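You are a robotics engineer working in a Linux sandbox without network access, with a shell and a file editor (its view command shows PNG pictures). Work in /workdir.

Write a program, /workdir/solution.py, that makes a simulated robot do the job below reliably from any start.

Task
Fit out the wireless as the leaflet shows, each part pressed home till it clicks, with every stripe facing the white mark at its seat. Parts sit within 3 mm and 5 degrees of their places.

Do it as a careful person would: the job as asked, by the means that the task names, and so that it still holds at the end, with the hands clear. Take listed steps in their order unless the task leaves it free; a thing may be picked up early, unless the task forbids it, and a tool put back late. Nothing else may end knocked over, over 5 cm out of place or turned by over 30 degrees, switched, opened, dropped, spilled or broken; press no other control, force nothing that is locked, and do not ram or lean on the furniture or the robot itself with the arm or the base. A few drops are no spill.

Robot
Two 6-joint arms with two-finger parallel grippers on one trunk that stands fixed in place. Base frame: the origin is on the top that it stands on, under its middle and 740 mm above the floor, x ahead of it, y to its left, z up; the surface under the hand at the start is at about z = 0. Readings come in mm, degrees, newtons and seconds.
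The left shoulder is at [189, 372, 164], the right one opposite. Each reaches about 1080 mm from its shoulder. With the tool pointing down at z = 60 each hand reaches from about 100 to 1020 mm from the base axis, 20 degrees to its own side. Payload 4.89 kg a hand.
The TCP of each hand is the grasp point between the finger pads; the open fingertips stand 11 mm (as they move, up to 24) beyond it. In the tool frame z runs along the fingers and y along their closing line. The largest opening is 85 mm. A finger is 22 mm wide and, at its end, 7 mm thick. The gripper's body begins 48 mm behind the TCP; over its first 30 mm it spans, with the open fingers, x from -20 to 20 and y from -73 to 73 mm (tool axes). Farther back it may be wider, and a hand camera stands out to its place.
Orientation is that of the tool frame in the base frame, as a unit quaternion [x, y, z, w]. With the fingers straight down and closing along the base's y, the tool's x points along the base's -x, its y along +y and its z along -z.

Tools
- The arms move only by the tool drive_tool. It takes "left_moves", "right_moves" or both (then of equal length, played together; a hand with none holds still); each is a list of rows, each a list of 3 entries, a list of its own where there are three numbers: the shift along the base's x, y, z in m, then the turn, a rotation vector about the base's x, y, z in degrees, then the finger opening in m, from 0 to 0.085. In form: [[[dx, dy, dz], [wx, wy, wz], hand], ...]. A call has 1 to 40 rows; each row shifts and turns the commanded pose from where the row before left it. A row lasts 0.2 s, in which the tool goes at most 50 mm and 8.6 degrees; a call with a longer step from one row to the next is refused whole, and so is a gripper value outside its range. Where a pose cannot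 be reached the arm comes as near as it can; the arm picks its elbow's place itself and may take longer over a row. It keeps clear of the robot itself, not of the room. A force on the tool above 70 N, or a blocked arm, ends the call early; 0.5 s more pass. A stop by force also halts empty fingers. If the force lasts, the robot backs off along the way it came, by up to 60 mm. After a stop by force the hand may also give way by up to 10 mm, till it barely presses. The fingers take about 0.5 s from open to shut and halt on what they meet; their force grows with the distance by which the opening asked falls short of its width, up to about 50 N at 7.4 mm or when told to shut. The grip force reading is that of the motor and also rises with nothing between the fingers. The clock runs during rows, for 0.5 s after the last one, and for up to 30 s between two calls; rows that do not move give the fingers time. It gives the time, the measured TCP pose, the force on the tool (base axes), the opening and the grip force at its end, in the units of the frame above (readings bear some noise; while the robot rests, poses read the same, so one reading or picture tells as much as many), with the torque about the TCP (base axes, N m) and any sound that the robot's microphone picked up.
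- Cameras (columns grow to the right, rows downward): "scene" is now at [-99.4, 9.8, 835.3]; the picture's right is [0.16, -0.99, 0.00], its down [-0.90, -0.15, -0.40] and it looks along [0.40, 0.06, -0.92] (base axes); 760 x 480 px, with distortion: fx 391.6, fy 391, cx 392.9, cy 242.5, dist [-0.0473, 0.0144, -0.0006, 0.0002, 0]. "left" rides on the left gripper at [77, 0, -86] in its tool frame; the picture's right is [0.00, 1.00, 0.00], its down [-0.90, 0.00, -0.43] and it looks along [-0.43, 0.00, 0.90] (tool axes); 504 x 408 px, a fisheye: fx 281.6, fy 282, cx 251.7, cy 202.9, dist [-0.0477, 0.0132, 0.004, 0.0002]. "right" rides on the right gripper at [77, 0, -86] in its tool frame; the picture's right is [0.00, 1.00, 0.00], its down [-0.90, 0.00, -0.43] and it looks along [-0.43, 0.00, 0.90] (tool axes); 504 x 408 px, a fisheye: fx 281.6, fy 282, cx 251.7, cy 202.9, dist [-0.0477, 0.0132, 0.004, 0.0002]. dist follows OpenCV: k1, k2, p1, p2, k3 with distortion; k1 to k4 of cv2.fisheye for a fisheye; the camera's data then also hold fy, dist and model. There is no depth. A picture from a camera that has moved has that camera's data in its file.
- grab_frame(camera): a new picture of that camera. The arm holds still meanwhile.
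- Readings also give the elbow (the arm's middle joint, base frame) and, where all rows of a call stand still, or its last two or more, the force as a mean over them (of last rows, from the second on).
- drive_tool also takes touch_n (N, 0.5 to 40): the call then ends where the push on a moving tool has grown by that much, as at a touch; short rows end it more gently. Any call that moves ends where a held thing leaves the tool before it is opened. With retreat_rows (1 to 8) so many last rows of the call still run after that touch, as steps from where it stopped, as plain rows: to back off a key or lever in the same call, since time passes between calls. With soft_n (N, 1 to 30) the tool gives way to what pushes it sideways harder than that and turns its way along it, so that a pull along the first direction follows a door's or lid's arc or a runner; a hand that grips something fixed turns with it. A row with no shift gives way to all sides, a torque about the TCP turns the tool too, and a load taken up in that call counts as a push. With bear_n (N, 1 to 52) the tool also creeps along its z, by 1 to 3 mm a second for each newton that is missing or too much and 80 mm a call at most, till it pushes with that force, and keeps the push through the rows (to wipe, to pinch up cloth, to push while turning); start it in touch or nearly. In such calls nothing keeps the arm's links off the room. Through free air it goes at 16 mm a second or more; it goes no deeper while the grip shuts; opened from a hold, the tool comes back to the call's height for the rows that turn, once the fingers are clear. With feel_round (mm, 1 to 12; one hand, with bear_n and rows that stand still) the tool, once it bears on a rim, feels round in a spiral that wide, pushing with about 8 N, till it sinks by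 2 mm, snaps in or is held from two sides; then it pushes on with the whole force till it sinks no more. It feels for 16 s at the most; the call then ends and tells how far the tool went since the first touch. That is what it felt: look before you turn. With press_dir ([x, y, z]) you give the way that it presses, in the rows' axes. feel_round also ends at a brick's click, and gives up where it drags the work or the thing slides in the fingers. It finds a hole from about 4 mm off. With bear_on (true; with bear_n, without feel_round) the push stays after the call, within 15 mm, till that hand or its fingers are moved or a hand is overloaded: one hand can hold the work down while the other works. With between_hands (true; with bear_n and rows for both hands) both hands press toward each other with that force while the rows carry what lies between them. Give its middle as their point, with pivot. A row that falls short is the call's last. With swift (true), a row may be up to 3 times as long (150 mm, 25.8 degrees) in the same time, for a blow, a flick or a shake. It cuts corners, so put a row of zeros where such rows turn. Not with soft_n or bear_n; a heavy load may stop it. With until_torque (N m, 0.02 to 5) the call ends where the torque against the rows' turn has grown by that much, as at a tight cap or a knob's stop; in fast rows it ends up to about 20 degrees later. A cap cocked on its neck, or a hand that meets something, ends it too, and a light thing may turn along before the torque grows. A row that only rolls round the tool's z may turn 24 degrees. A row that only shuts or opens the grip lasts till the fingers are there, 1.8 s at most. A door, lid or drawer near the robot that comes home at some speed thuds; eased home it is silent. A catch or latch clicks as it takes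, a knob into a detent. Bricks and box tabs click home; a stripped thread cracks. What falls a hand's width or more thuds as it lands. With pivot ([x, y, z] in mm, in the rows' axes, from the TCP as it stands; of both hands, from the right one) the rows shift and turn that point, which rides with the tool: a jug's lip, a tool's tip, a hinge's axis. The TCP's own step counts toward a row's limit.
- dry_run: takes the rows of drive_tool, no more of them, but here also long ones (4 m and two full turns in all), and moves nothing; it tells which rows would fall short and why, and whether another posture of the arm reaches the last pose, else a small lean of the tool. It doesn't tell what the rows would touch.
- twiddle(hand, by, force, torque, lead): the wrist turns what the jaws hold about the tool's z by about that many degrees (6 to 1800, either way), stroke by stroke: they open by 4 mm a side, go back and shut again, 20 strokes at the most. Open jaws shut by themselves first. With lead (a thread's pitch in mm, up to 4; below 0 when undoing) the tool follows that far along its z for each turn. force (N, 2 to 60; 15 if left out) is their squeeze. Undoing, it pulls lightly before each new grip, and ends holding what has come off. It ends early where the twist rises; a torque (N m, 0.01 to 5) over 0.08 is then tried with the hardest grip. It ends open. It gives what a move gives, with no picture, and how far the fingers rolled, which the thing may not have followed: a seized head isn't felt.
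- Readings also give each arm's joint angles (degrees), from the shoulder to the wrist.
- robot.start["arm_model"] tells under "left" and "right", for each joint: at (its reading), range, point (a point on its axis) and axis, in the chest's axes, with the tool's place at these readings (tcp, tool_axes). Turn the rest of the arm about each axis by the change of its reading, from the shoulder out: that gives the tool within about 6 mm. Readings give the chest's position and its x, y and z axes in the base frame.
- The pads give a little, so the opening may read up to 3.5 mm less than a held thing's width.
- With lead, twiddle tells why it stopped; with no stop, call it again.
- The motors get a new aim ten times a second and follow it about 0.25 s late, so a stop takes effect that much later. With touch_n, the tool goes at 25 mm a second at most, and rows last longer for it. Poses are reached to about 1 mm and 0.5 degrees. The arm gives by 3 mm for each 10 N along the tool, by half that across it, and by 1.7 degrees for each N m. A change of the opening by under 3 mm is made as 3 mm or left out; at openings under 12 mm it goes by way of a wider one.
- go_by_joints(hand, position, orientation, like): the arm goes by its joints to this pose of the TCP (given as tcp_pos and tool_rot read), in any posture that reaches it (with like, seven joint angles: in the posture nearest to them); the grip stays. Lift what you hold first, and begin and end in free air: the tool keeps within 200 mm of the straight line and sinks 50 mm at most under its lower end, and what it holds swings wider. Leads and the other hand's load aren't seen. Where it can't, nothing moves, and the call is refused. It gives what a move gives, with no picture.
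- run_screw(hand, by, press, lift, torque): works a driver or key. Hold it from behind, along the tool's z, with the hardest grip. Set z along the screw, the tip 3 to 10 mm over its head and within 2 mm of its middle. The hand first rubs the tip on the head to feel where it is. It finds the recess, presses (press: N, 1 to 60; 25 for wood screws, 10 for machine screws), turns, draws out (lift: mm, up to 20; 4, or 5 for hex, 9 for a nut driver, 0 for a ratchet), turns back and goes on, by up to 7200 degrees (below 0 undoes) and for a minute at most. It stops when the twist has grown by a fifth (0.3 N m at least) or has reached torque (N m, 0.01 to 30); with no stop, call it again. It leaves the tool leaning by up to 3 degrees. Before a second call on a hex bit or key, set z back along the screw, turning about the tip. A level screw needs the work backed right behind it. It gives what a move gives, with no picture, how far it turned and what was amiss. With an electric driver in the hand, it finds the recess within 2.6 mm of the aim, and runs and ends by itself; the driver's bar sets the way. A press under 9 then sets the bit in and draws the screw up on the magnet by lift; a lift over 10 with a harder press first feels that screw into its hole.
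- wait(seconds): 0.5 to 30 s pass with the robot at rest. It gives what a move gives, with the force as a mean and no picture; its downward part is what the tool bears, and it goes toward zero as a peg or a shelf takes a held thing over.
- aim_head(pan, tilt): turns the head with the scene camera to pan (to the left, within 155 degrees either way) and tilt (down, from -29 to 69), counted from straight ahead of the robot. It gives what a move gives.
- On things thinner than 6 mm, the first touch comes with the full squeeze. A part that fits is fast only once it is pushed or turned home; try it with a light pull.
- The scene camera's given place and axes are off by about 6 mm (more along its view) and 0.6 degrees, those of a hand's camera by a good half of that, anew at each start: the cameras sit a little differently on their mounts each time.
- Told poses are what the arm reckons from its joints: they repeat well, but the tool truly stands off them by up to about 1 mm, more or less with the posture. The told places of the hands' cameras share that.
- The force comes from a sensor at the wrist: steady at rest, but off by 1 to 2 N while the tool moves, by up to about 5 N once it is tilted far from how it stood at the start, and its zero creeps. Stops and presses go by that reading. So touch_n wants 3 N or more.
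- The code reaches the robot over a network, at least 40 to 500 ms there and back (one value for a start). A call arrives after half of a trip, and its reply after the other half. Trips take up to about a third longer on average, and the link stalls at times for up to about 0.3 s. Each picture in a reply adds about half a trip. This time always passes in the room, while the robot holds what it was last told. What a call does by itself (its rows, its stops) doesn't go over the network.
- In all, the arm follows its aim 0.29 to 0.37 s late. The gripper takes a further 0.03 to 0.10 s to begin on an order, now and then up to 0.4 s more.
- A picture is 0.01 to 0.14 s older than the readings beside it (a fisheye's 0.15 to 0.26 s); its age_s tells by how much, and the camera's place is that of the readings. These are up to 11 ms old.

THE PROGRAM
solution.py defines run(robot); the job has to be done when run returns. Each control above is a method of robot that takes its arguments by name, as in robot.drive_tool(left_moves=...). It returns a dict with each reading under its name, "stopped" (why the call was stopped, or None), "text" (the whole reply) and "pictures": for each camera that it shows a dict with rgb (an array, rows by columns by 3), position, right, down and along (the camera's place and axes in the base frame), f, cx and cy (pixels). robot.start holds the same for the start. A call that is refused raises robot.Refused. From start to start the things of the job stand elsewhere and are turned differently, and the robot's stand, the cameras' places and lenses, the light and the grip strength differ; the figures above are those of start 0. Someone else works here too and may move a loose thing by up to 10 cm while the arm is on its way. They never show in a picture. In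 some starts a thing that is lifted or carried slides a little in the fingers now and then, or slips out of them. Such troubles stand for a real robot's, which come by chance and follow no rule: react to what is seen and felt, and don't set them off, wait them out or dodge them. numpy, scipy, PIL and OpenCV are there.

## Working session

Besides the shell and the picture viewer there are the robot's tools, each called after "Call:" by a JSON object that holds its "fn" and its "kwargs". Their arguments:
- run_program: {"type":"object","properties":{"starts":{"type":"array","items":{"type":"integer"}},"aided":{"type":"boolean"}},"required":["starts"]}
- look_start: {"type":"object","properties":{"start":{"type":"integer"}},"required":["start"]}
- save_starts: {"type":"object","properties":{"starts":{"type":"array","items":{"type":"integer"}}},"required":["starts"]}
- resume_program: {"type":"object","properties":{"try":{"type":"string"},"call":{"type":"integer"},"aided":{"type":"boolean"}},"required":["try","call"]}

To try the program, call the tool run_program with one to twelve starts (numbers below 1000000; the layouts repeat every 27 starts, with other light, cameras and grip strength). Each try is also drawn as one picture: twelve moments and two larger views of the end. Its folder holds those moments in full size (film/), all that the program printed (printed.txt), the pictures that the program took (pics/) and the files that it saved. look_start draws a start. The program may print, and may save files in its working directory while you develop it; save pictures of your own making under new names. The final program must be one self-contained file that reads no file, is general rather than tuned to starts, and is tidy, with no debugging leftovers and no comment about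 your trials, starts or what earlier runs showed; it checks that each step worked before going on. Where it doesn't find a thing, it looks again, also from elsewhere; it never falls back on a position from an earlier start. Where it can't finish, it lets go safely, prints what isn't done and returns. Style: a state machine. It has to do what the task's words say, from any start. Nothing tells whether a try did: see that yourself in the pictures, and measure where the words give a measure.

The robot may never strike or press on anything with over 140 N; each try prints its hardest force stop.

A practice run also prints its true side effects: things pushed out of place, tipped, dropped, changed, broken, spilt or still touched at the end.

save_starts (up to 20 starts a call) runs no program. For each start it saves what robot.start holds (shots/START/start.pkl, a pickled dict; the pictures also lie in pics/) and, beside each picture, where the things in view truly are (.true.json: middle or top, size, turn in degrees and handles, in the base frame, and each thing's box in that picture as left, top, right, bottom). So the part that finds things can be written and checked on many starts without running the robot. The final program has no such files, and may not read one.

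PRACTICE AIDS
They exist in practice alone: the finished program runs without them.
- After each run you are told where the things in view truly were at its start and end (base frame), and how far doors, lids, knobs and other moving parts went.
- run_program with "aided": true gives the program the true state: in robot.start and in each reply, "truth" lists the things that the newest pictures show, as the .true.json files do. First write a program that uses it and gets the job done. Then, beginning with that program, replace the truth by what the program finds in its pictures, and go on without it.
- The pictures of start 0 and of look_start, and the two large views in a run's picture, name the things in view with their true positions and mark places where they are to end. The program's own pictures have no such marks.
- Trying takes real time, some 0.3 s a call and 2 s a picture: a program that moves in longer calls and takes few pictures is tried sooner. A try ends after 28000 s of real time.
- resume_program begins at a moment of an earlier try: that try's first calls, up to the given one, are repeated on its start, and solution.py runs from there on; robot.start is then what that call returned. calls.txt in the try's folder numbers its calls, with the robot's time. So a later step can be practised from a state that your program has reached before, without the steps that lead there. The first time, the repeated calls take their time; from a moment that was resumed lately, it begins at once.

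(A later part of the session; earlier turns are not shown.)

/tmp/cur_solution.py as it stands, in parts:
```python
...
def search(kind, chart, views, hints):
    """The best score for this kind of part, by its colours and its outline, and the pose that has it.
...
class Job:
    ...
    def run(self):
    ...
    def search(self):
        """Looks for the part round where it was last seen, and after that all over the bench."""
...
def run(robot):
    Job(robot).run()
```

Call:
{"fn": "run_program", "kwargs": {"starts": [59,60,61,62,63,64,65,66], "aided": true}}

```text
start 59: the program ran to its end; ended at 1585 s after 666 calls; force stops 0; side effects: none; picture: runs/026_start59/film.png
truly, at the start (base frame, mm): wireless case middle [253.0, 50.0, 33.0], turned 15.0 degrees; red valve middle [335.0, 261.0, 15.0], turned 72.0 degrees; gold valve middle [281.0, 183.0, 15.0], turned -77.0 degrees; grey valve middle [329.0, 468.0, 18.0], turned -47.0 degrees; clear valve middle [441.0, -178.0, 19.0], turned 9.0 degrees; blue valve middle [367.0, -142.0, 17.0], turned -4.0 degrees; green coil middle [431.0, 354.0, 16.0], turned 21.0 degrees; orange coil middle [198.0, -411.0, 15.0], turned 96.0 degrees; screening can middle [301.0, -194.0, 22.0], turned 89.0 degrees; fluted knob middle [93.0, 255.0, 9.0], turned -173.0 degrees; fluted knob middle [456.0, -381.0, 9.0], turned -22.0 degrees; tuning dial middle [363.0, -307.0, 11.0], turned -105.0 degrees; coffer lid middle [595.0, -425.0, 59.0], turned to -0.0 degrees (shut 0.0, open 100.0); spares coffer middle [596.0, -425.0, 28.0], turned -84.0 degrees; wireless leaflet middle [582.0, 9.0, 133.0], turned -90.0 degrees; short valve rack middle [216.0, -265.0, 11.0], turned -90.0 degrees
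truly, at the end (base frame, mm): wireless case middle [252.0, 49.0, 33.0], turned 15.0 degrees; red valve middle [123.0, 68.0, 97.0], turned 14.0 degrees; gold valve middle [181.0, 84.0, 101.0], turned 16.0 degrees; grey valve middle [239.0, 100.0, 104.0], turned 15.0 degrees; clear valve middle [296.0, 115.0, 107.0], turned 15.0 degrees; blue valve middle [354.0, 131.0, 102.0], turned 16.0 degrees; screening can middle [379.0, 42.0, 88.0], turned -95.0 degrees; orange coil middle [379.0, 42.0, 84.0], turned 15.0 degrees; screening can middle [147.0, -21.0, 88.0], turned 5.0 degrees; fluted knob middle [206.0, -10.0, 63.0], turned 158.0 degrees; fluted knob middle [322.0, 22.0, 63.0], turned 121.0 degrees; tuning dial middle [263.0, 11.0, 65.0], turned 14.0 degrees; wireless leaflet middle [582.0, 9.0, 133.0], turned -90.0 degrees; short valve rack middle [216.0, -265.0, 11.0], turned -90.0 degrees; long valve rack middle [216.0, 350.0, 11.0], turned -90.0 degrees
truly, parts that move: coffer lid turns from 0 (shut) to 100 (open) degrees: -0 at the start, -0 to -0 on the way, -0 at the end
end 1584.8 cpu 89 MB 237

start 60: the program ran to its end; ended at 1257 s after 608 calls; force stops 0; side effects: none; picture: runs/026_start60/film.png
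truly, at the start (base frame, mm): wireless case middle [344.0, -186.0, 33.0], turned -91.0 degrees; red valve middle [170.0, 336.0, 15.0], turned 67.0 degrees; gold valve middle [390.0, 234.0, 15.0], turned -77.0 degrees; grey valve middle [162.0, 262.0, 18.0], turned 161.0 degrees; clear valve middle [500.0, -406.0, 19.0], turned 169.0 degrees; blue valve middle [323.0, -486.0, 17.0], turned 179.0 degrees; green coil middle [336.0, 92.0, 15.0], turned 37.0 degrees; screening can middle [141.0, 167.0, 22.0], turned 76.0 degrees; orange coil middle [619.0, -480.0, 15.0], turned 82.0 degrees; screening can middle [340.0, -410.0, 22.0], turned 58.0 degrees; fluted knob middle [143.0, 22.0, 9.0], turned -122.0 degrees; fluted knob middle [174.0, -341.0, 9.0], turned 120.0 degrees; tuning dial middle [409.0, -519.0, 11.0], turned 33.0 degrees; wireless leaflet middle [629.0, -85.0, 133.0], turned -90.0 degrees; short valve rack middle [266.0, -465.0, 11.0], turned -90.0 degrees; coffer lid middle [646.0, -625.0, 59.0], turned to -0.0 degrees (shut 0.0, open 100.0)
truly, at the end (base frame, mm): wireless case middle [344.0, -186.0, 33.0], turned -91.0 degrees; red valve middle [398.0, -67.0, 97.0], turned -91.0 degrees; gold valve middle [397.0, -127.0, 101.0], turned -90.0 degrees; grey valve middle [396.0, -187.0, 104.0], turned -91.0 degrees; clear valve middle [395.0, -247.0, 107.0], turned -91.0 degrees; blue valve middle [394.0, -307.0, 102.0], turned -90.0 degrees; screening can middle [306.0, -65.0, 88.0], turned -72.0 degrees; screening can middle [302.0, -305.0, 88.0], turned 9.0 degrees; fluted knob middle [300.0, -125.0, 63.0], turned -145.0 degrees; fluted knob middle [298.0, -245.0, 63.0], turned 163.0 degrees; tuning dial middle [304.0, -185.0, 65.0], turned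 -91.0 degrees; wireless leaflet middle [629.0, -85.0, 133.0], turned -90.0 degrees; short valve rack middle [266.0, -465.0, 11.0], turned -90.0 degrees
truly, parts that move: coffer lid turns from 0 (shut) to 100 (open) degrees: -0 at the start, -0 to -0 on the way, -0 at the end
end 1256.6 cpu 61 MB 237

start 61: the program ran to its end; ended at 1798 s after 780 calls; force stops 0; side effects: none; picture: runs/026_start61/film.png
truly, at the start (base frame, mm): wireless case middle [273.0, -178.0, 33.0], turned 91.0 degrees; red valve middle [385.0, 130.0, 15.0], turned -50.0 degrees; gold valve middle [208.0, 119.0, 15.0], turned 163.0 degrees; grey valve middle [173.0, 261.0, 18.0], turned -146.0 degrees; clear valve middle [536.0, -577.0, 19.0], turned -161.0 degrees; blue valve middle [482.0, -149.0, 17.0], turned 79.0 degrees; green coil middle [273.0, 311.0, 15.0], turned 49.0 degrees; screening can middle [403.0, 38.0, 22.0], turned 18.0 degrees; orange coil middle [482.0, -304.0, 15.0], turned 115.0 degrees; screening can middle [387.0, -466.0, 22.0], turned -68.0 degrees; fluted knob middle [431.0, 179.0, 9.0], turned 17.0 degrees; fluted knob middle [186.0, -572.0, 9.0], turned 123.0 degrees; tuning dial middle [295.0, -614.0, 11.0], turned 87.0 degrees; wireless leaflet middle [625.0, -165.0, 133.0], turned -90.0 degrees; short valve rack middle [266.0, -465.0, 11.0], turned -90.0 degrees; coffer lid middle [646.0, -625.0, 59.0], turned to -0.0 degrees (shut 0.0, open 100.0)
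truly, at the end (base frame, mm): wireless case middle [274.0, -180.0, 33.0], turned 92.0 degrees; red valve middle [226.0, -301.0, 97.0], turned 91.0 degrees; gold valve middle [224.0, -241.0, 101.0], turned 92.0 degrees; grey valve middle [222.0, -181.0, 104.0], turned 91.0 degrees; clear valve middle [220.0, -121.0, 107.0], turned 92.0 degrees; blue valve middle [219.0, -61.0, 102.0], turned 90.0 degrees; screening can middle [318.0, -298.0, 88.0], turned -107.0 degrees; screening can middle [311.0, -58.0, 88.0], turned 142.0 degrees; fluted knob middle [317.0, -118.0, 63.0], turned -80.0 degrees; fluted knob middle [321.0, -238.0, 63.0], turned 84.0 degrees; tuning dial middle [295.0, -614.0, 11.0], turned 87.0 degrees; wireless leaflet middle [625.0, -165.0, 133.0], turned -90.0 degrees; long valve rack middle [266.0, 150.0, 11.0], turned -90.0 degrees; short valve rack middle [266.0, -465.0, 11.0], turned -90.0 degrees
truly, parts that move: coffer lid turns from 0 (shut) to 100 (open) degrees: -0 at the start, -0 to -0 on the way, -0 at the end
Not done: dial at its shaft
end 1797.2 cpu 219 MB 249

start 62: the program ran to its end; ended at 1284 s after 592 calls; force stops 0; side effects: none; picture: runs/026_start62/film.png
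truly, at the start (base frame, mm): wireless case middle [336.0, 35.0, 33.0], turned -90.0 degrees; red valve middle [352.0, 317.0, 15.0], turned 122.0 degrees; gold valve middle [350.0, 453.0, 15.0], turned 161.0 degrees; grey valve middle [174.0, 135.0, 18.0], turned -131.0 degrees; clear valve middle [424.0, -392.0, 19.0], turned -169.0 degrees; blue valve middle [159.0, -84.0, 17.0], turned 142.0 degrees; green coil middle [484.0, 233.0, 15.0], turned 169.0 degrees; screening can middle [60.0, 253.0, 22.0], turned 147.0 degrees; orange coil middle [448.0, -187.0, 15.0], turned -24.0 degrees; screening can middle [488.0, -91.0, 22.0], turned 4.0 degrees; fluted knob middle [340.0, 254.0, 9.0], turned 117.0 degrees; fluted knob middle [456.0, -276.0, 9.0], turned 72.0 degrees; tuning dial middle [110.0, -243.0, 11.0], turned 129.0 degrees; coffer lid middle [645.0, -425.0, 59.0], turned to -0.0 degrees (shut 0.0, open 100.0); spares coffer middle [646.0, -425.0, 28.0], turned -84.0 degrees; wireless leaflet middle [625.0, 34.0, 133.0], turned -90.0 degrees
truly, at the end (base frame, mm): wireless case middle [336.0, 35.0, 33.0], turned -90.0 degrees; red valve middle [388.0, 155.0, 97.0], turned -90.0 degrees; gold valve middle [388.0, 95.0, 101.0], turned -90.0 degrees; grey valve middle [388.0, 35.0, 104.0], turned -89.0 degrees; clear valve middle [388.0, -25.0, 107.0], turned -89.0 degrees; blue valve middle [388.0, -85.0, 102.0], turned -89.0 degrees; screening can middle [296.0, 155.0, 88.0], turned -69.0 degrees; screening can middle [296.0, -85.0, 88.0], turned 149.0 degrees; fluted knob middle [291.0, 95.0, 63.0], turned 86.0 degrees; fluted knob middle [291.0, -25.0, 63.0], turned 151.0 degrees; tuning dial middle [296.0, 35.0, 65.0], turned -91.0 degrees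; short valve rack middle [266.0, -265.0, 11.0], turned -90.0 degrees; wireless leaflet middle [625.0, 34.0, 133.0], turned -90.0 degrees
truly, parts that move: coffer lid turns from 0 (shut) to 100 (open) degrees: -0 at the start, -0 to -0 on the way, -0 at the end
end 1283.4 cpu 51 MB 242

start 63: the program ran to its end; ended at 1440 s after 683 calls; force stops 0; side effects: none; picture: runs/026_start63/film.png
truly, at the start (base frame, mm): wireless case middle [391.0, -46.0, 33.0], turned -86.0 degrees; red valve middle [181.0, 228.0, 15.0], turned 94.0 degrees; gold valve middle [427.0, 390.0, 15.0], turned -33.0 degrees; grey valve middle [222.0, 398.0, 18.0], turned 156.0 degrees; clear valve middle [136.0, -102.0, 19.0], turned -105.0 degrees; blue valve middle [438.0, -515.0, 17.0], turned -87.0 degrees; green coil middle [424.0, 280.0, 15.0], turned 116.0 degrees; screening can middle [421.0, 186.0, 22.0], turned -73.0 degrees; orange coil middle [542.0, -306.0, 15.0], turned -55.0 degrees; screening can middle [402.0, -295.0, 22.0], turned 146.0 degrees; fluted knob middle [353.0, 284.0, 9.0], turned -64.0 degrees; fluted knob middle [196.0, -249.0, 9.0], turned 155.0 degrees; tuning dial middle [320.0, -466.0, 11.0], turned -110.0 degrees; wireless leaflet middle [626.0, -21.0, 133.0], turned -91.0 degrees; coffer lid middle [645.0, -475.0, 59.0], turned to -0.0 degrees (shut 0.0, open 100.0); spares coffer middle [646.0, -475.0, 28.0], turned -84.0 degrees
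truly, at the end (base frame, mm): wireless case middle [391.0, -46.0, 33.0], turned -86.0 degrees; red valve middle [433.0, 78.0, 97.0], turned -86.0 degrees; gold valve middle [438.0, 18.0, 101.0], turned -86.0 degrees; grey valve middle [442.0, -42.0, 104.0], turned -87.0 degrees; clear valve middle [447.0, -101.0, 107.0], turned -87.0 degrees; blue valve middle [452.0, -161.0, 102.0], turned -86.0 degrees; screening can middle [342.0, 71.0, 88.0], turned 44.0 degrees; screening can middle [360.0, -168.0, 88.0], turned 94.0 degrees; fluted knob middle [341.0, 11.0, 63.0], turned -37.0 degrees; fluted knob middle [350.0, -109.0, 63.0], turned 175.0 degrees; tuning dial middle [351.0, -49.0, 65.0], turned -86.0 degrees; wireless leaflet middle [626.0, -21.0, 133.0], turned -91.0 degrees; short valve rack middle [266.0, -315.0, 11.0], turned -90.0 degrees
truly, parts that move: coffer lid turns from 0 (shut) to 100 (open) degrees: -0 at the start, -0 to -0 on the way, -0 at the end
end 1440.0 cpu 71 MB 245

start 64: the program ran to its end; ended at 1379 s after 587 calls; force stops 0; side effects: none; picture: runs/026_start64/film.png
truly, at the start (base frame, mm): wireless case middle [336.0, 35.0, 33.0], turned -90.0 degrees; red valve middle [378.0, 346.0, 15.0], turned 103.0 degrees; gold valve middle [188.0, 300.0, 15.0], turned 46.0 degrees; grey valve middle [168.0, 244.0, 18.0], turned 107.0 degrees; clear valve middle [450.0, -178.0, 19.0], turned -83.0 degrees; blue valve middle [198.0, -132.0, 17.0], turned -179.0 degrees; green coil middle [488.0, 298.0, 15.0], turned 99.0 degrees; screening can middle [377.0, 262.0, 22.0], turned 29.0 degrees; orange coil middle [506.0, -298.0, 15.0], turned -151.0 degrees; screening can middle [343.0, -186.0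, 22.0], turned -178.0 degrees; fluted knob middle [499.0, 355.0, 9.0], turned 107.0 degrees; fluted knob middle [376.0, -285.0, 9.0], turned 77.0 degrees; tuning dial middle [153.0, -272.0, 11.0], turned -7.0 degrees; wireless leaflet middle [630.0, 30.0, 133.0], turned -90.0 degrees; coffer lid middle [645.0, -425.0, 59.0], turned to -0.0 degrees (shut 0.0, open 100.0); spares coffer middle [646.0, -425.0, 28.0], turned -84.0 degrees
truly, at the end (base frame, mm): wireless case middle [336.0, 35.0, 33.0], turned -90.0 degrees; red valve middle [388.0, 155.0, 97.0], turned -90.0 degrees; gold valve middle [388.0, 95.0, 101.0], turned -91.0 degrees; grey valve middle [388.0, 35.0, 104.0], turned -90.0 degrees; clear valve middle [388.0, -25.0, 107.0], turned -91.0 degrees; blue valve middle [388.0, -85.0, 102.0], turned -88.0 degrees; screening can middle [296.0, 155.0, 88.0], turned -139.0 degrees; screening can middle [296.0, -85.0, 88.0], turned 90.0 degrees; fluted knob middle [291.0, 95.0, 63.0], turned 29.0 degrees; fluted knob middle [291.0, -25.0, 63.0], turned 90.0 degrees; tuning dial middle [296.0, 35.0, 65.0], turned -90.0 degrees; wireless leaflet middle [630.0, 30.0, 133.0], turned -90.0 degrees; short valve rack middle [266.0, -265.0, 11.0], turned -90.0 degrees; long valve rack middle [277.0, 371.0, 11.0], turned -86.0 degrees
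truly, parts that move: coffer lid turns from 0 (shut) to 100 (open) degrees: -0 at the start, -0 to -0 on the way, -0 at the end
end 1378.5 cpu 52 MB 239

start 65: the program ran to its end; ended at 1361 s after 623 calls; force stops 0; side effects: none; picture: runs/026_start65/film.png
truly, at the start (base frame, mm): wireless case middle [342.0, -163.0, 33.0], turned -86.0 degrees; red valve middle [183.0, -130.0, 15.0], turned -16.0 degrees; gold valve middle [239.0, 325.0, 15.0], turned 110.0 degrees; grey valve middle [179.0, 149.0, 18.0], turned -166.0 degrees; clear valve middle [59.0, -208.0, 19.0], turned 175.0 degrees; blue valve middle [434.0, -577.0, 17.0], turned -108.0 degrees; green coil middle [82.0, 249.0, 15.0], turned 96.0 degrees; screening can middle [468.0, 236.0, 22.0], turned 22.0 degrees; orange coil middle [410.0, -431.0, 15.0], turned -139.0 degrees; screening can middle [257.0, -616.0, 22.0], turned 144.0 degrees; fluted knob middle [368.0, 103.0, 9.0], turned 11.0 degrees; fluted knob middle [104.0, -304.0, 9.0], turned 101.0 degrees; tuning dial middle [346.0, -658.0, 11.0], turned -17.0 degrees; wireless leaflet middle [633.0, -178.0, 133.0], turned -90.0 degrees; short valve rack middle [266.0, -465.0, 11.0], turned -90.0 degrees; coffer lid middle [646.0, -625.0, 59.0], turned to -0.0 degrees (shut 0.0, open 100.0)
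truly, at the end (base frame, mm): wireless case middle [340.0, -164.0, 33.0], turned -86.0 degrees; red valve middle [383.0, -41.0, 97.0], turned -85.0 degrees; gold valve middle [387.0, -101.0, 101.0], turned -86.0 degrees; grey valve middle [392.0, -161.0, 104.0], turned -87.0 degrees; clear valve middle [396.0, -221.0, 107.0], turned -86.0 degrees; blue valve middle [400.0, -280.0, 102.0], turned -86.0 degrees; screening can middle [291.0, -48.0, 88.0], turned -126.0 degrees; screening can middle [309.0, -287.0, 88.0], turned 83.0 degrees; fluted knob middle [291.0, -108.0, 63.0], turned -55.0 degrees; fluted knob middle [299.0, -228.0, 63.0], turned 145.0 degrees; tuning dial middle [300.0, -167.0, 65.0], turned -86.0 degrees; wireless leaflet middle [633.0, -178.0, 133.0], turned -90.0 degrees; short valve rack middle [266.0, -465.0, 11.0], turned -90.0 degrees; long valve rack middle [266.0, 150.0, 11.0], turned -90.0 degrees
truly, parts that move: coffer lid turns from 0 (shut) to 100 (open) degrees: -0 at the start, -0 to -0 on the way, -0 at the end
end 1360.4 cpu 53 MB 235

start 66: the program ran to its end; ended at 1441 s after 675 calls; force stops 0; side effects: none; picture: runs/026_start66/film.png
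truly, at the start (base frame, mm): wireless case middle [320.0, 20.0, 33.0], turned -88.0 degrees; red valve middle [176.0, 42.0, 15.0], turned 103.0 degrees; gold valve middle [185.0, 331.0, 15.0], turned -33.0 degrees; grey valve middle [170.0, 107.0, 18.0], turned -43.0 degrees; clear valve middle [453.0, -253.0, 19.0], turned -140.0 degrees; blue valve middle [356.0, -400.0, 17.0], turned 27.0 degrees; green coil middle [317.0, 536.0, 15.0], turned -131.0 degrees; screening can middle [360.0, 259.0, 22.0], turned -53.0 degrees; orange coil middle [478.0, 14.0, 15.0], turned 120.0 degrees; screening can middle [362.0, -315.0, 22.0], turned -59.0 degrees; fluted knob middle [452.0, 396.0, 9.0], turned 129.0 degrees; fluted knob middle [127.0, -171.0, 9.0], turned -99.0 degrees; tuning dial middle [535.0, -429.0, 11.0], turned 6.0 degrees; coffer lid middle [645.0, -425.0, 59.0], turned to -0.0 degrees (shut 0.0, open 100.0); wireless leaflet middle [625.0, 35.0, 133.0], turned -90.0 degrees; spares coffer middle [646.0, -425.0, 28.0], turned -84.0 degrees
truly, at the end (base frame, mm): wireless case middle [320.0, 20.0, 33.0], turned -88.0 degrees; red valve middle [367.0, 142.0, 97.0], turned -88.0 degrees; gold valve middle [369.0, 82.0, 101.0], turned -87.0 degrees; grey valve middle [372.0, 22.0, 104.0], turned -87.0 degrees; clear valve middle [374.0, -38.0, 107.0], turned -88.0 degrees; blue valve middle [377.0, -98.0, 102.0], turned -87.0 degrees; screening can middle [275.0, 138.0, 88.0], turned 82.0 degrees; screening can middle [285.0, -102.0, 88.0], turned 94.0 degrees; fluted knob middle [277.0, -42.0, 63.0], turned 48.0 degrees; fluted knob middle [272.0, 78.0, 63.0], turned -103.0 degrees; tuning dial middle [280.0, 18.0, 65.0], turned -86.0 degrees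; short valve rack middle [266.0, -265.0, 11.0], turned -90.0 degrees; wireless leaflet middle [625.0, 35.0, 133.0], turned -90.0 degrees
truly, parts that move: coffer lid turns from 0 (shut) to 100 (open) degrees: -0 at the start, -0 to -0 on the way, -0 at the end
end 1440.9 cpu 62 MB 251
```

```bash
cd /workdir; cat > dev/odd.py <<'EOF'
"""odd.py RUN : only the steps of summ.py in which something happened"""
import subprocess,sys,re
for l in subprocess.run(['python3','/workdir/dev/summ.py']+sys.argv[1:],capture_output=True,text=True).stdout.splitlines():
    t=re.findall(r' T([+-]\d+)',l); striped=not l.startswith(('can','knob'))
    if l.startswith('==') or re.search(r'\||LAY|SEARCH|TAMP|FIND|OFF|felt',l) or (striped and t and abs(int(t[0]))>2): print(l[:int(__import__('os').environ.get('W',700))])
EOF
python3 dev/odd.py 026
```

```text
== 026_start59
red va #17 s h17.9 h17.9 felt 16.8 [-2. 6.5] |#27 feel_round: the red valve does not go in| s h2.4 K-0.3 F35.5 i-1.4 T+0
gold v #34 LAY_DOWN |#38 STOP stopped in row 5 (right hand): the held thing left the tool; the commanded pose is now the measured one 370.9| |#38 grasp: a part slipped out of the right hand| SEARCH |#38 fallen [342. 295.  17.] 0.87 -> [343. 295.  15.] 0.85 1| s h3.0 K0.3 F39.6 i0.8 T+1
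orange #100 |#102 pass_to_top: the hands touched| FIND_IN_HAND |#104 found 0.69 3| s h12.1 h11.3 felt 3.1 [-3.7 -1.1] K-0.1 F25.1 i0.6 T+0
dial   #139 h8.7 h8.6 felt 1.2 [-2. 0.6] sk 1.5 [0.1 0.5 0.7] a0.5 F40.3 i-1.0 T-1
knob   #150 h8.5 h9.6 felt 1.6 [-2.4 0.2] F18.5 i0.0 T+106
== 026_start60
red va #17 |#18 SHORT right hand out of reach, approached as far as the arm can: row 2 (row 2: the arm would meet the robot's body; shor| |#18 grasp: the right arm fell short| r0.48 |#18 pass_to_top: the red valve is not plainly seen in the hand| FIND_IN_HAND |#20 found 0.86 20| s h1.7 K0.4 F41.4 i-0.1 T+0
knob   #133 |#134 SHORT left hand out of reach, approached as far as the arm can: row 1 (row 1: the arm would meet the robot's body; short| |#134 grasp: the fingers missed the knob| h1.5 F36.1 i0.0 T-106
== 026_start61
can    #17 LAY_DOWN
clear  #19 LAY_DOWN
grey v #52 r0.39 FIND_IN_HAND |#54 find_in_hand: the other camera can't get a look at the part| r0.31 |#54 pass_to_top: the grey valve is not plainly seen in the hand| FIND_IN_HAND |#56 found 0.83 47| |#59 pass_to_top: the hands can't meet| LAY_DOWN s h12.8 h12.8 felt 0.2 [5. 0.2] K0.5 F31.8 i-0.6 T-1
clear  #81 r0.45 |#83 pass_to_top: the clear valve is not plainly seen in the hand| FIND_IN_HAND |#85 found 0.72 2| r0.48 s h2.3 K0.7 F23.7 i0.6 T+0
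can    #119 h15.3 h15.3 felt 1.8 [ 0.9 -1.5] F30.4 i0.0 T+161
dial   #142 |#142 approach: no free way for the right arm| |#142 approach: no grip on the dial| SEARCH SEARCH SEARCH |#157 search: no place to go to can be reached| SEARCH |#169 approach: no grip on the dial| SEARCH SEARCH |#170 fallen [ 296. -612.   11.] 0.57 -> [ 295. -612.   11.] 0.63 4| |#186 approach: no grip on the dial| SEARCH |#186 fallen [ 296. -612.   12.] 0.69 -> [ 295. -612.   12.] 0.62 1| |#186 fallen [ 306. -612.   10.] 0.57 -> [ 295. -612.   12.] 0.57 4| |#196 approach: no grip on the dial|
       #206 |#206 Not done: dial at its shaft|
== 026_start62
gold v #29 s h13.2 h13.2 felt 2.6 [0.5 0.4] K0.4 F21.1 i-0.1 T+0
clear  #62 r0.42 |#64 pass_to_top: the clear valve is not plainly seen in the hand| FIND_IN_HAND |#66 found 0.47 4| r0.43 s h2.6 K1.1 F25.5 i1.3 T+1
== 026_start63
blue v #51 r0.37 FIND_IN_HAND |#53 found 0.9 73| |#56 pass_to_top: the hands can't meet| LAY_DOWN s h2.6 K0.1 F26.8 i-1.5 T+0
clear  #67 r0.5 |#69 pass_to_top: the clear valve is not plainly seen in the hand| FIND_IN_HAND |#71 found 0.47 3| r0.44 s h2.3 K-1.1 F21.5 i-2.0 T-1
can    #106 r0.49 FIND_IN_HAND |#110 found 0.74 2| h15.6 h15.5 felt 2.0 [1.4 1.2] F25.1 i0.0 T+130
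dial   #133 |#134 STOP stopped in row 5 (left hand): the held thing left the tool; the commanded pose is now the measured one 1208.9| |#134 grasp: a part slipped out of the left hand| SEARCH |#134 fallen [ 328. -451.   12.] 0.71 -> [ 328. -451.   12.] 0.66 4| h10.3 h2.2 sk 3.8 [-0.1 0. 5.6] a0.8 F32.1 i-0.2 T+0
knob   #148 h0.6 TAMP F38.4 i0.0 T+49
knob   #153 h9.6 h9.6 felt 0.3 [-1.2 0.5] F26. i0.0 T-99
== 026_start64
clear  #62 r0.47 |#64 pass_to_top: the clear valve is not plainly seen in the hand| FIND_IN_HAND |#66 found 0.54 1| r0.43 s h1.7 K0.1 F24.5 i-0.5 T-1
== 026_start65
orange #91 |#93 SHORT right hand out of reach, approached as far as the arm can: row 11 (row 11: the arm would meet the other arm; short| s h1.2 K0.6 F40.3 i0.6 T+0
knob   #131 h11.5 h9.3 h2.9 TAMP F30.4 i0.0 T+31
== 026_start66
grey v #41 s h14.8 h14.8 felt 13.8 [ 1.2 -0.7] |#51 feel_round: the grey valve does not go in| s h14.7 h14.7 felt 2.3 [-1.7 1.1] K0.0 F32.5 i0.2 T+1
clear  #69 r0.5 |#71 pass_to_top: the clear valve is not plainly seen in the hand| FIND_IN_HAND |#73 found 0.52 2| r0.48 s h2.9 K0.2 F24.4 i0.8 T+0
green  #85 |#87 STOP stopped in row 19 (left hand): the held thing left the tool; the commanded pose is now the measured one 785.8| |#87 pass_to_top: a part slipped out of the left hand| SEARCH |#87 fallen [348. 621.  17.] 0.87 -> [348. 621.  16.] 0.84 2| s h2.4 K-2.8 F22.6 i-0.8 T+1
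dial   #139 h9.6 h9.1 felt 1.8 [1.8 0.6] sk 2.5 [-1. -0.5 5.9] a-1.1 F30.8 i1.6 T+2
knob   #150 |#151 grasp: the fingers missed the knob| h7.8 h5.6 h-0.5 TAMP F35.7 i0.0 T+136
```

```bash
cd /workdir && ls && wc -l src/*.py && python3 dev/odd.py 026 | head -150
```

```text
build.py
dev
mont.py
pics
runs
shots
solution.py
src
start0
v
   113 src/a_base.py
   199 src/c_arm.py
   130 src/d_camera.py
   365 src/e_motion.py
   114 src/f_sight.py
   100 src/g_case.py
   328 src/h_parts.py
   240 src/i_bench.py
    61 src/ia_fallen.py
   196 src/j_grips.py
   153 src/k_lookout.py
   217 src/l_hands.py
   538 src/m_job.py
  2754 total
== 026_start59
red va #17 s h17.9 h17.9 felt 16.8 [-2. 6.5] |#27 feel_round: the red valve does not go in| s h2.4 K-0.3 F35.5 i-1.4 T+0
gold v #34 LAY_DOWN |#38 STOP stopped in row 5 (right hand): the held thing left the tool; the commanded pose is now the measured one 370.9| |#38 grasp: a part slipped out of the right hand| SEARCH |#38 fallen [342. 295.  17.] 0.87 -> [343. 295.  15.] 0.85 1| s h3.0 K0.3 F39.6 i0.8 T+1
orange #100 |#102 pass_to_top: the hands touched| FIND_IN_HAND |#104 found 0.69 3| s h12.1 h11.3 felt 3.1 [-3.7 -1.1] K-0.1 F25.1 i0.6 T+0
dial   #139 h8.7 h8.6 felt 1.2 [-2. 0.6] sk 1.5 [0.1 0.5 0.7] a0.5 F40.3 i-1.0 T-1
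knob   #150 h8.5 h9.6 felt 1.6 [-2.4 0.2] F18.5 i0.0 T+106
== 026_start60
red va #17 |#18 SHORT right hand out of reach, approached as far as the arm can: row 2 (row 2: the arm would meet the robot's body; shor| |#18 grasp: the right arm fell short| r0.48 |#18 pass_to_top: the red valve is not plainly seen in the hand| FIND_IN_HAND |#20 found 0.86 20| s h1.7 K0.4 F41.4 i-0.1 T+0
knob   #133 |#134 SHORT left hand out of reach, approached as far as the arm can: row 1 (row 1: the arm would meet the robot's body; short| |#134 grasp: the fingers missed the knob| h1.5 F36.1 i0.0 T-106
== 026_start61
can    #17 LAY_DOWN
clear  #19 LAY_DOWN
grey v #52 r0.39 FIND_IN_HAND |#54 find_in_hand: the other camera can't get a look at the part| r0.31 |#54 pass_to_top: the grey valve is not plainly seen in the hand| FIND_IN_HAND |#56 found 0.83 47| |#59 pass_to_top: the hands can't meet| LAY_DOWN s h12.8 h12.8 felt 0.2 [5. 0.2] K0.5 F31.8 i-0.6 T-1
clear  #81 r0.45 |#83 pass_to_top: the clear valve is not plainly seen in the hand| FIND_IN_HAND |#85 found 0.72 2| r0.48 s h2.3 K0.7 F23.7 i0.6 T+0
can    #119 h15.3 h15.3 felt 1.8 [ 0.9 -1.5] F30.4 i0.0 T+161
dial   #142 |#142 approach: no free way for the right arm| |#142 approach: no grip on the dial| SEARCH SEARCH SEARCH |#157 search: no place to go to can be reached| SEARCH |#169 approach: no grip on the dial| SEARCH SEARCH |#170 fallen [ 296. -612.   11.] 0.57 -> [ 295. -612.   11.] 0.63 4| |#186 approach: no grip on the dial| SEARCH |#186 fallen [ 296. -612.   12.] 0.69 -> [ 295. -612.   12.] 0.62 1| |#186 fallen [ 306. -612.   10.] 0.57 -> [ 295. -612.   12.] 0.57 4| |#196 approach: no grip on the dial|
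       #206 |#206 Not done: dial at its shaft|
== 026_start62
gold v #29 s h13.2 h13.2 felt 2.6 [0.5 0.4] K0.4 F21.1 i-0.1 T+0
clear  #62 r0.42 |#64 pass_to_top: the clear valve is not plainly seen in the hand| FIND_IN_HAND |#66 found 0.47 4| r0.43 s h2.6 K1.1 F25.5 i1.3 T+1
== 026_start63
blue v #51 r0.37 FIND_IN_HAND |#53 found 0.9 73| |#56 pass_to_top: the hands can't meet| LAY_DOWN s h2.6 K0.1 F26.8 i-1.5 T+0
clear  #67 r0.5 |#69 pass_to_top: the clear valve is not plainly seen in the hand| FIND_IN_HAND |#71 found 0.47 3| r0.44 s h2.3 K-1.1 F21.5 i-2.0 T-1
can    #106 r0.49 FIND_IN_HAND |#110 found 0.74 2| h15.6 h15.5 felt 2.0 [1.4 1.2] F25.1 i0.0 T+130
dial   #133 |#134 STOP stopped in row 5 (left hand): the held thing left the tool; the commanded pose is now the measured one 1208.9| |#134 grasp: a part slipped out of the left hand| SEARCH |#134 fallen [ 328. -451.   12.] 0.71 -> [ 328. -451.   12.] 0.66 4| h10.3 h2.2 sk 3.8 [-0.1 0. 5.6] a0.8 F32.1 i-0.2 T+0
knob   #148 h0.6 TAMP F38.4 i0.0 T+49
knob   #153 h9.6 h9.6 felt 0.3 [-1.2 0.5] F26. i0.0 T-99
== 026_start64
clear  #62 r0.47 |#64 pass_to_top: the clear valve is not plainly seen in the hand| FIND_IN_HAND |#66 found 0.54 1| r0.43 s h1.7 K0.1 F24.5 i-0.5 T-1
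== 026_start65
orange #91 |#93 SHORT right hand out of reach, approached as far as the arm can: row 11 (row 11: the arm would meet the other arm; short| s h1.2 K0.6 F40.3 i0.6 T+0
knob   #131 h11.5 h9.3 h2.9 TAMP F30.4 i0.0 T+31
== 026_start66
grey v #41 s h14.8 h14.8 felt 13.8 [ 1.2 -0.7] |#51 feel_round: the grey valve does not go in| s h14.7 h14.7 felt 2.3 [-1.7 1.1] K0.0 F32.5 i0.2 T+1
clear  #69 r0.5 |#71 pass_to_top: the clear valve is not plainly seen in the hand| FIND_IN_HAND |#73 found 0.52 2| r0.48 s h2.9 K0.2 F24.4 i0.8 T+0
green  #85 |#87 STOP stopped in row 19 (left hand): the held thing left the tool; the commanded pose is now the measured one 785.8| |#87 pass_to_top: a part slipped out of the left hand| SEARCH |#87 fallen [348. 621.  17.] 0.87 -> [348. 621.  16.] 0.84 2| s h2.4 K-2.8 F22.6 i-0.8 T+1
dial   #139 h9.6 h9.1 felt 1.8 [1.8 0.6] sk 2.5 [-1. -0.5 5.9] a-1.1 F30.8 i1.6 T+2
knob   #150 |#151 grasp: the fingers missed the knob| h7.8 h5.6 h-0.5 TAMP F35.7 i0.0 T+136
```

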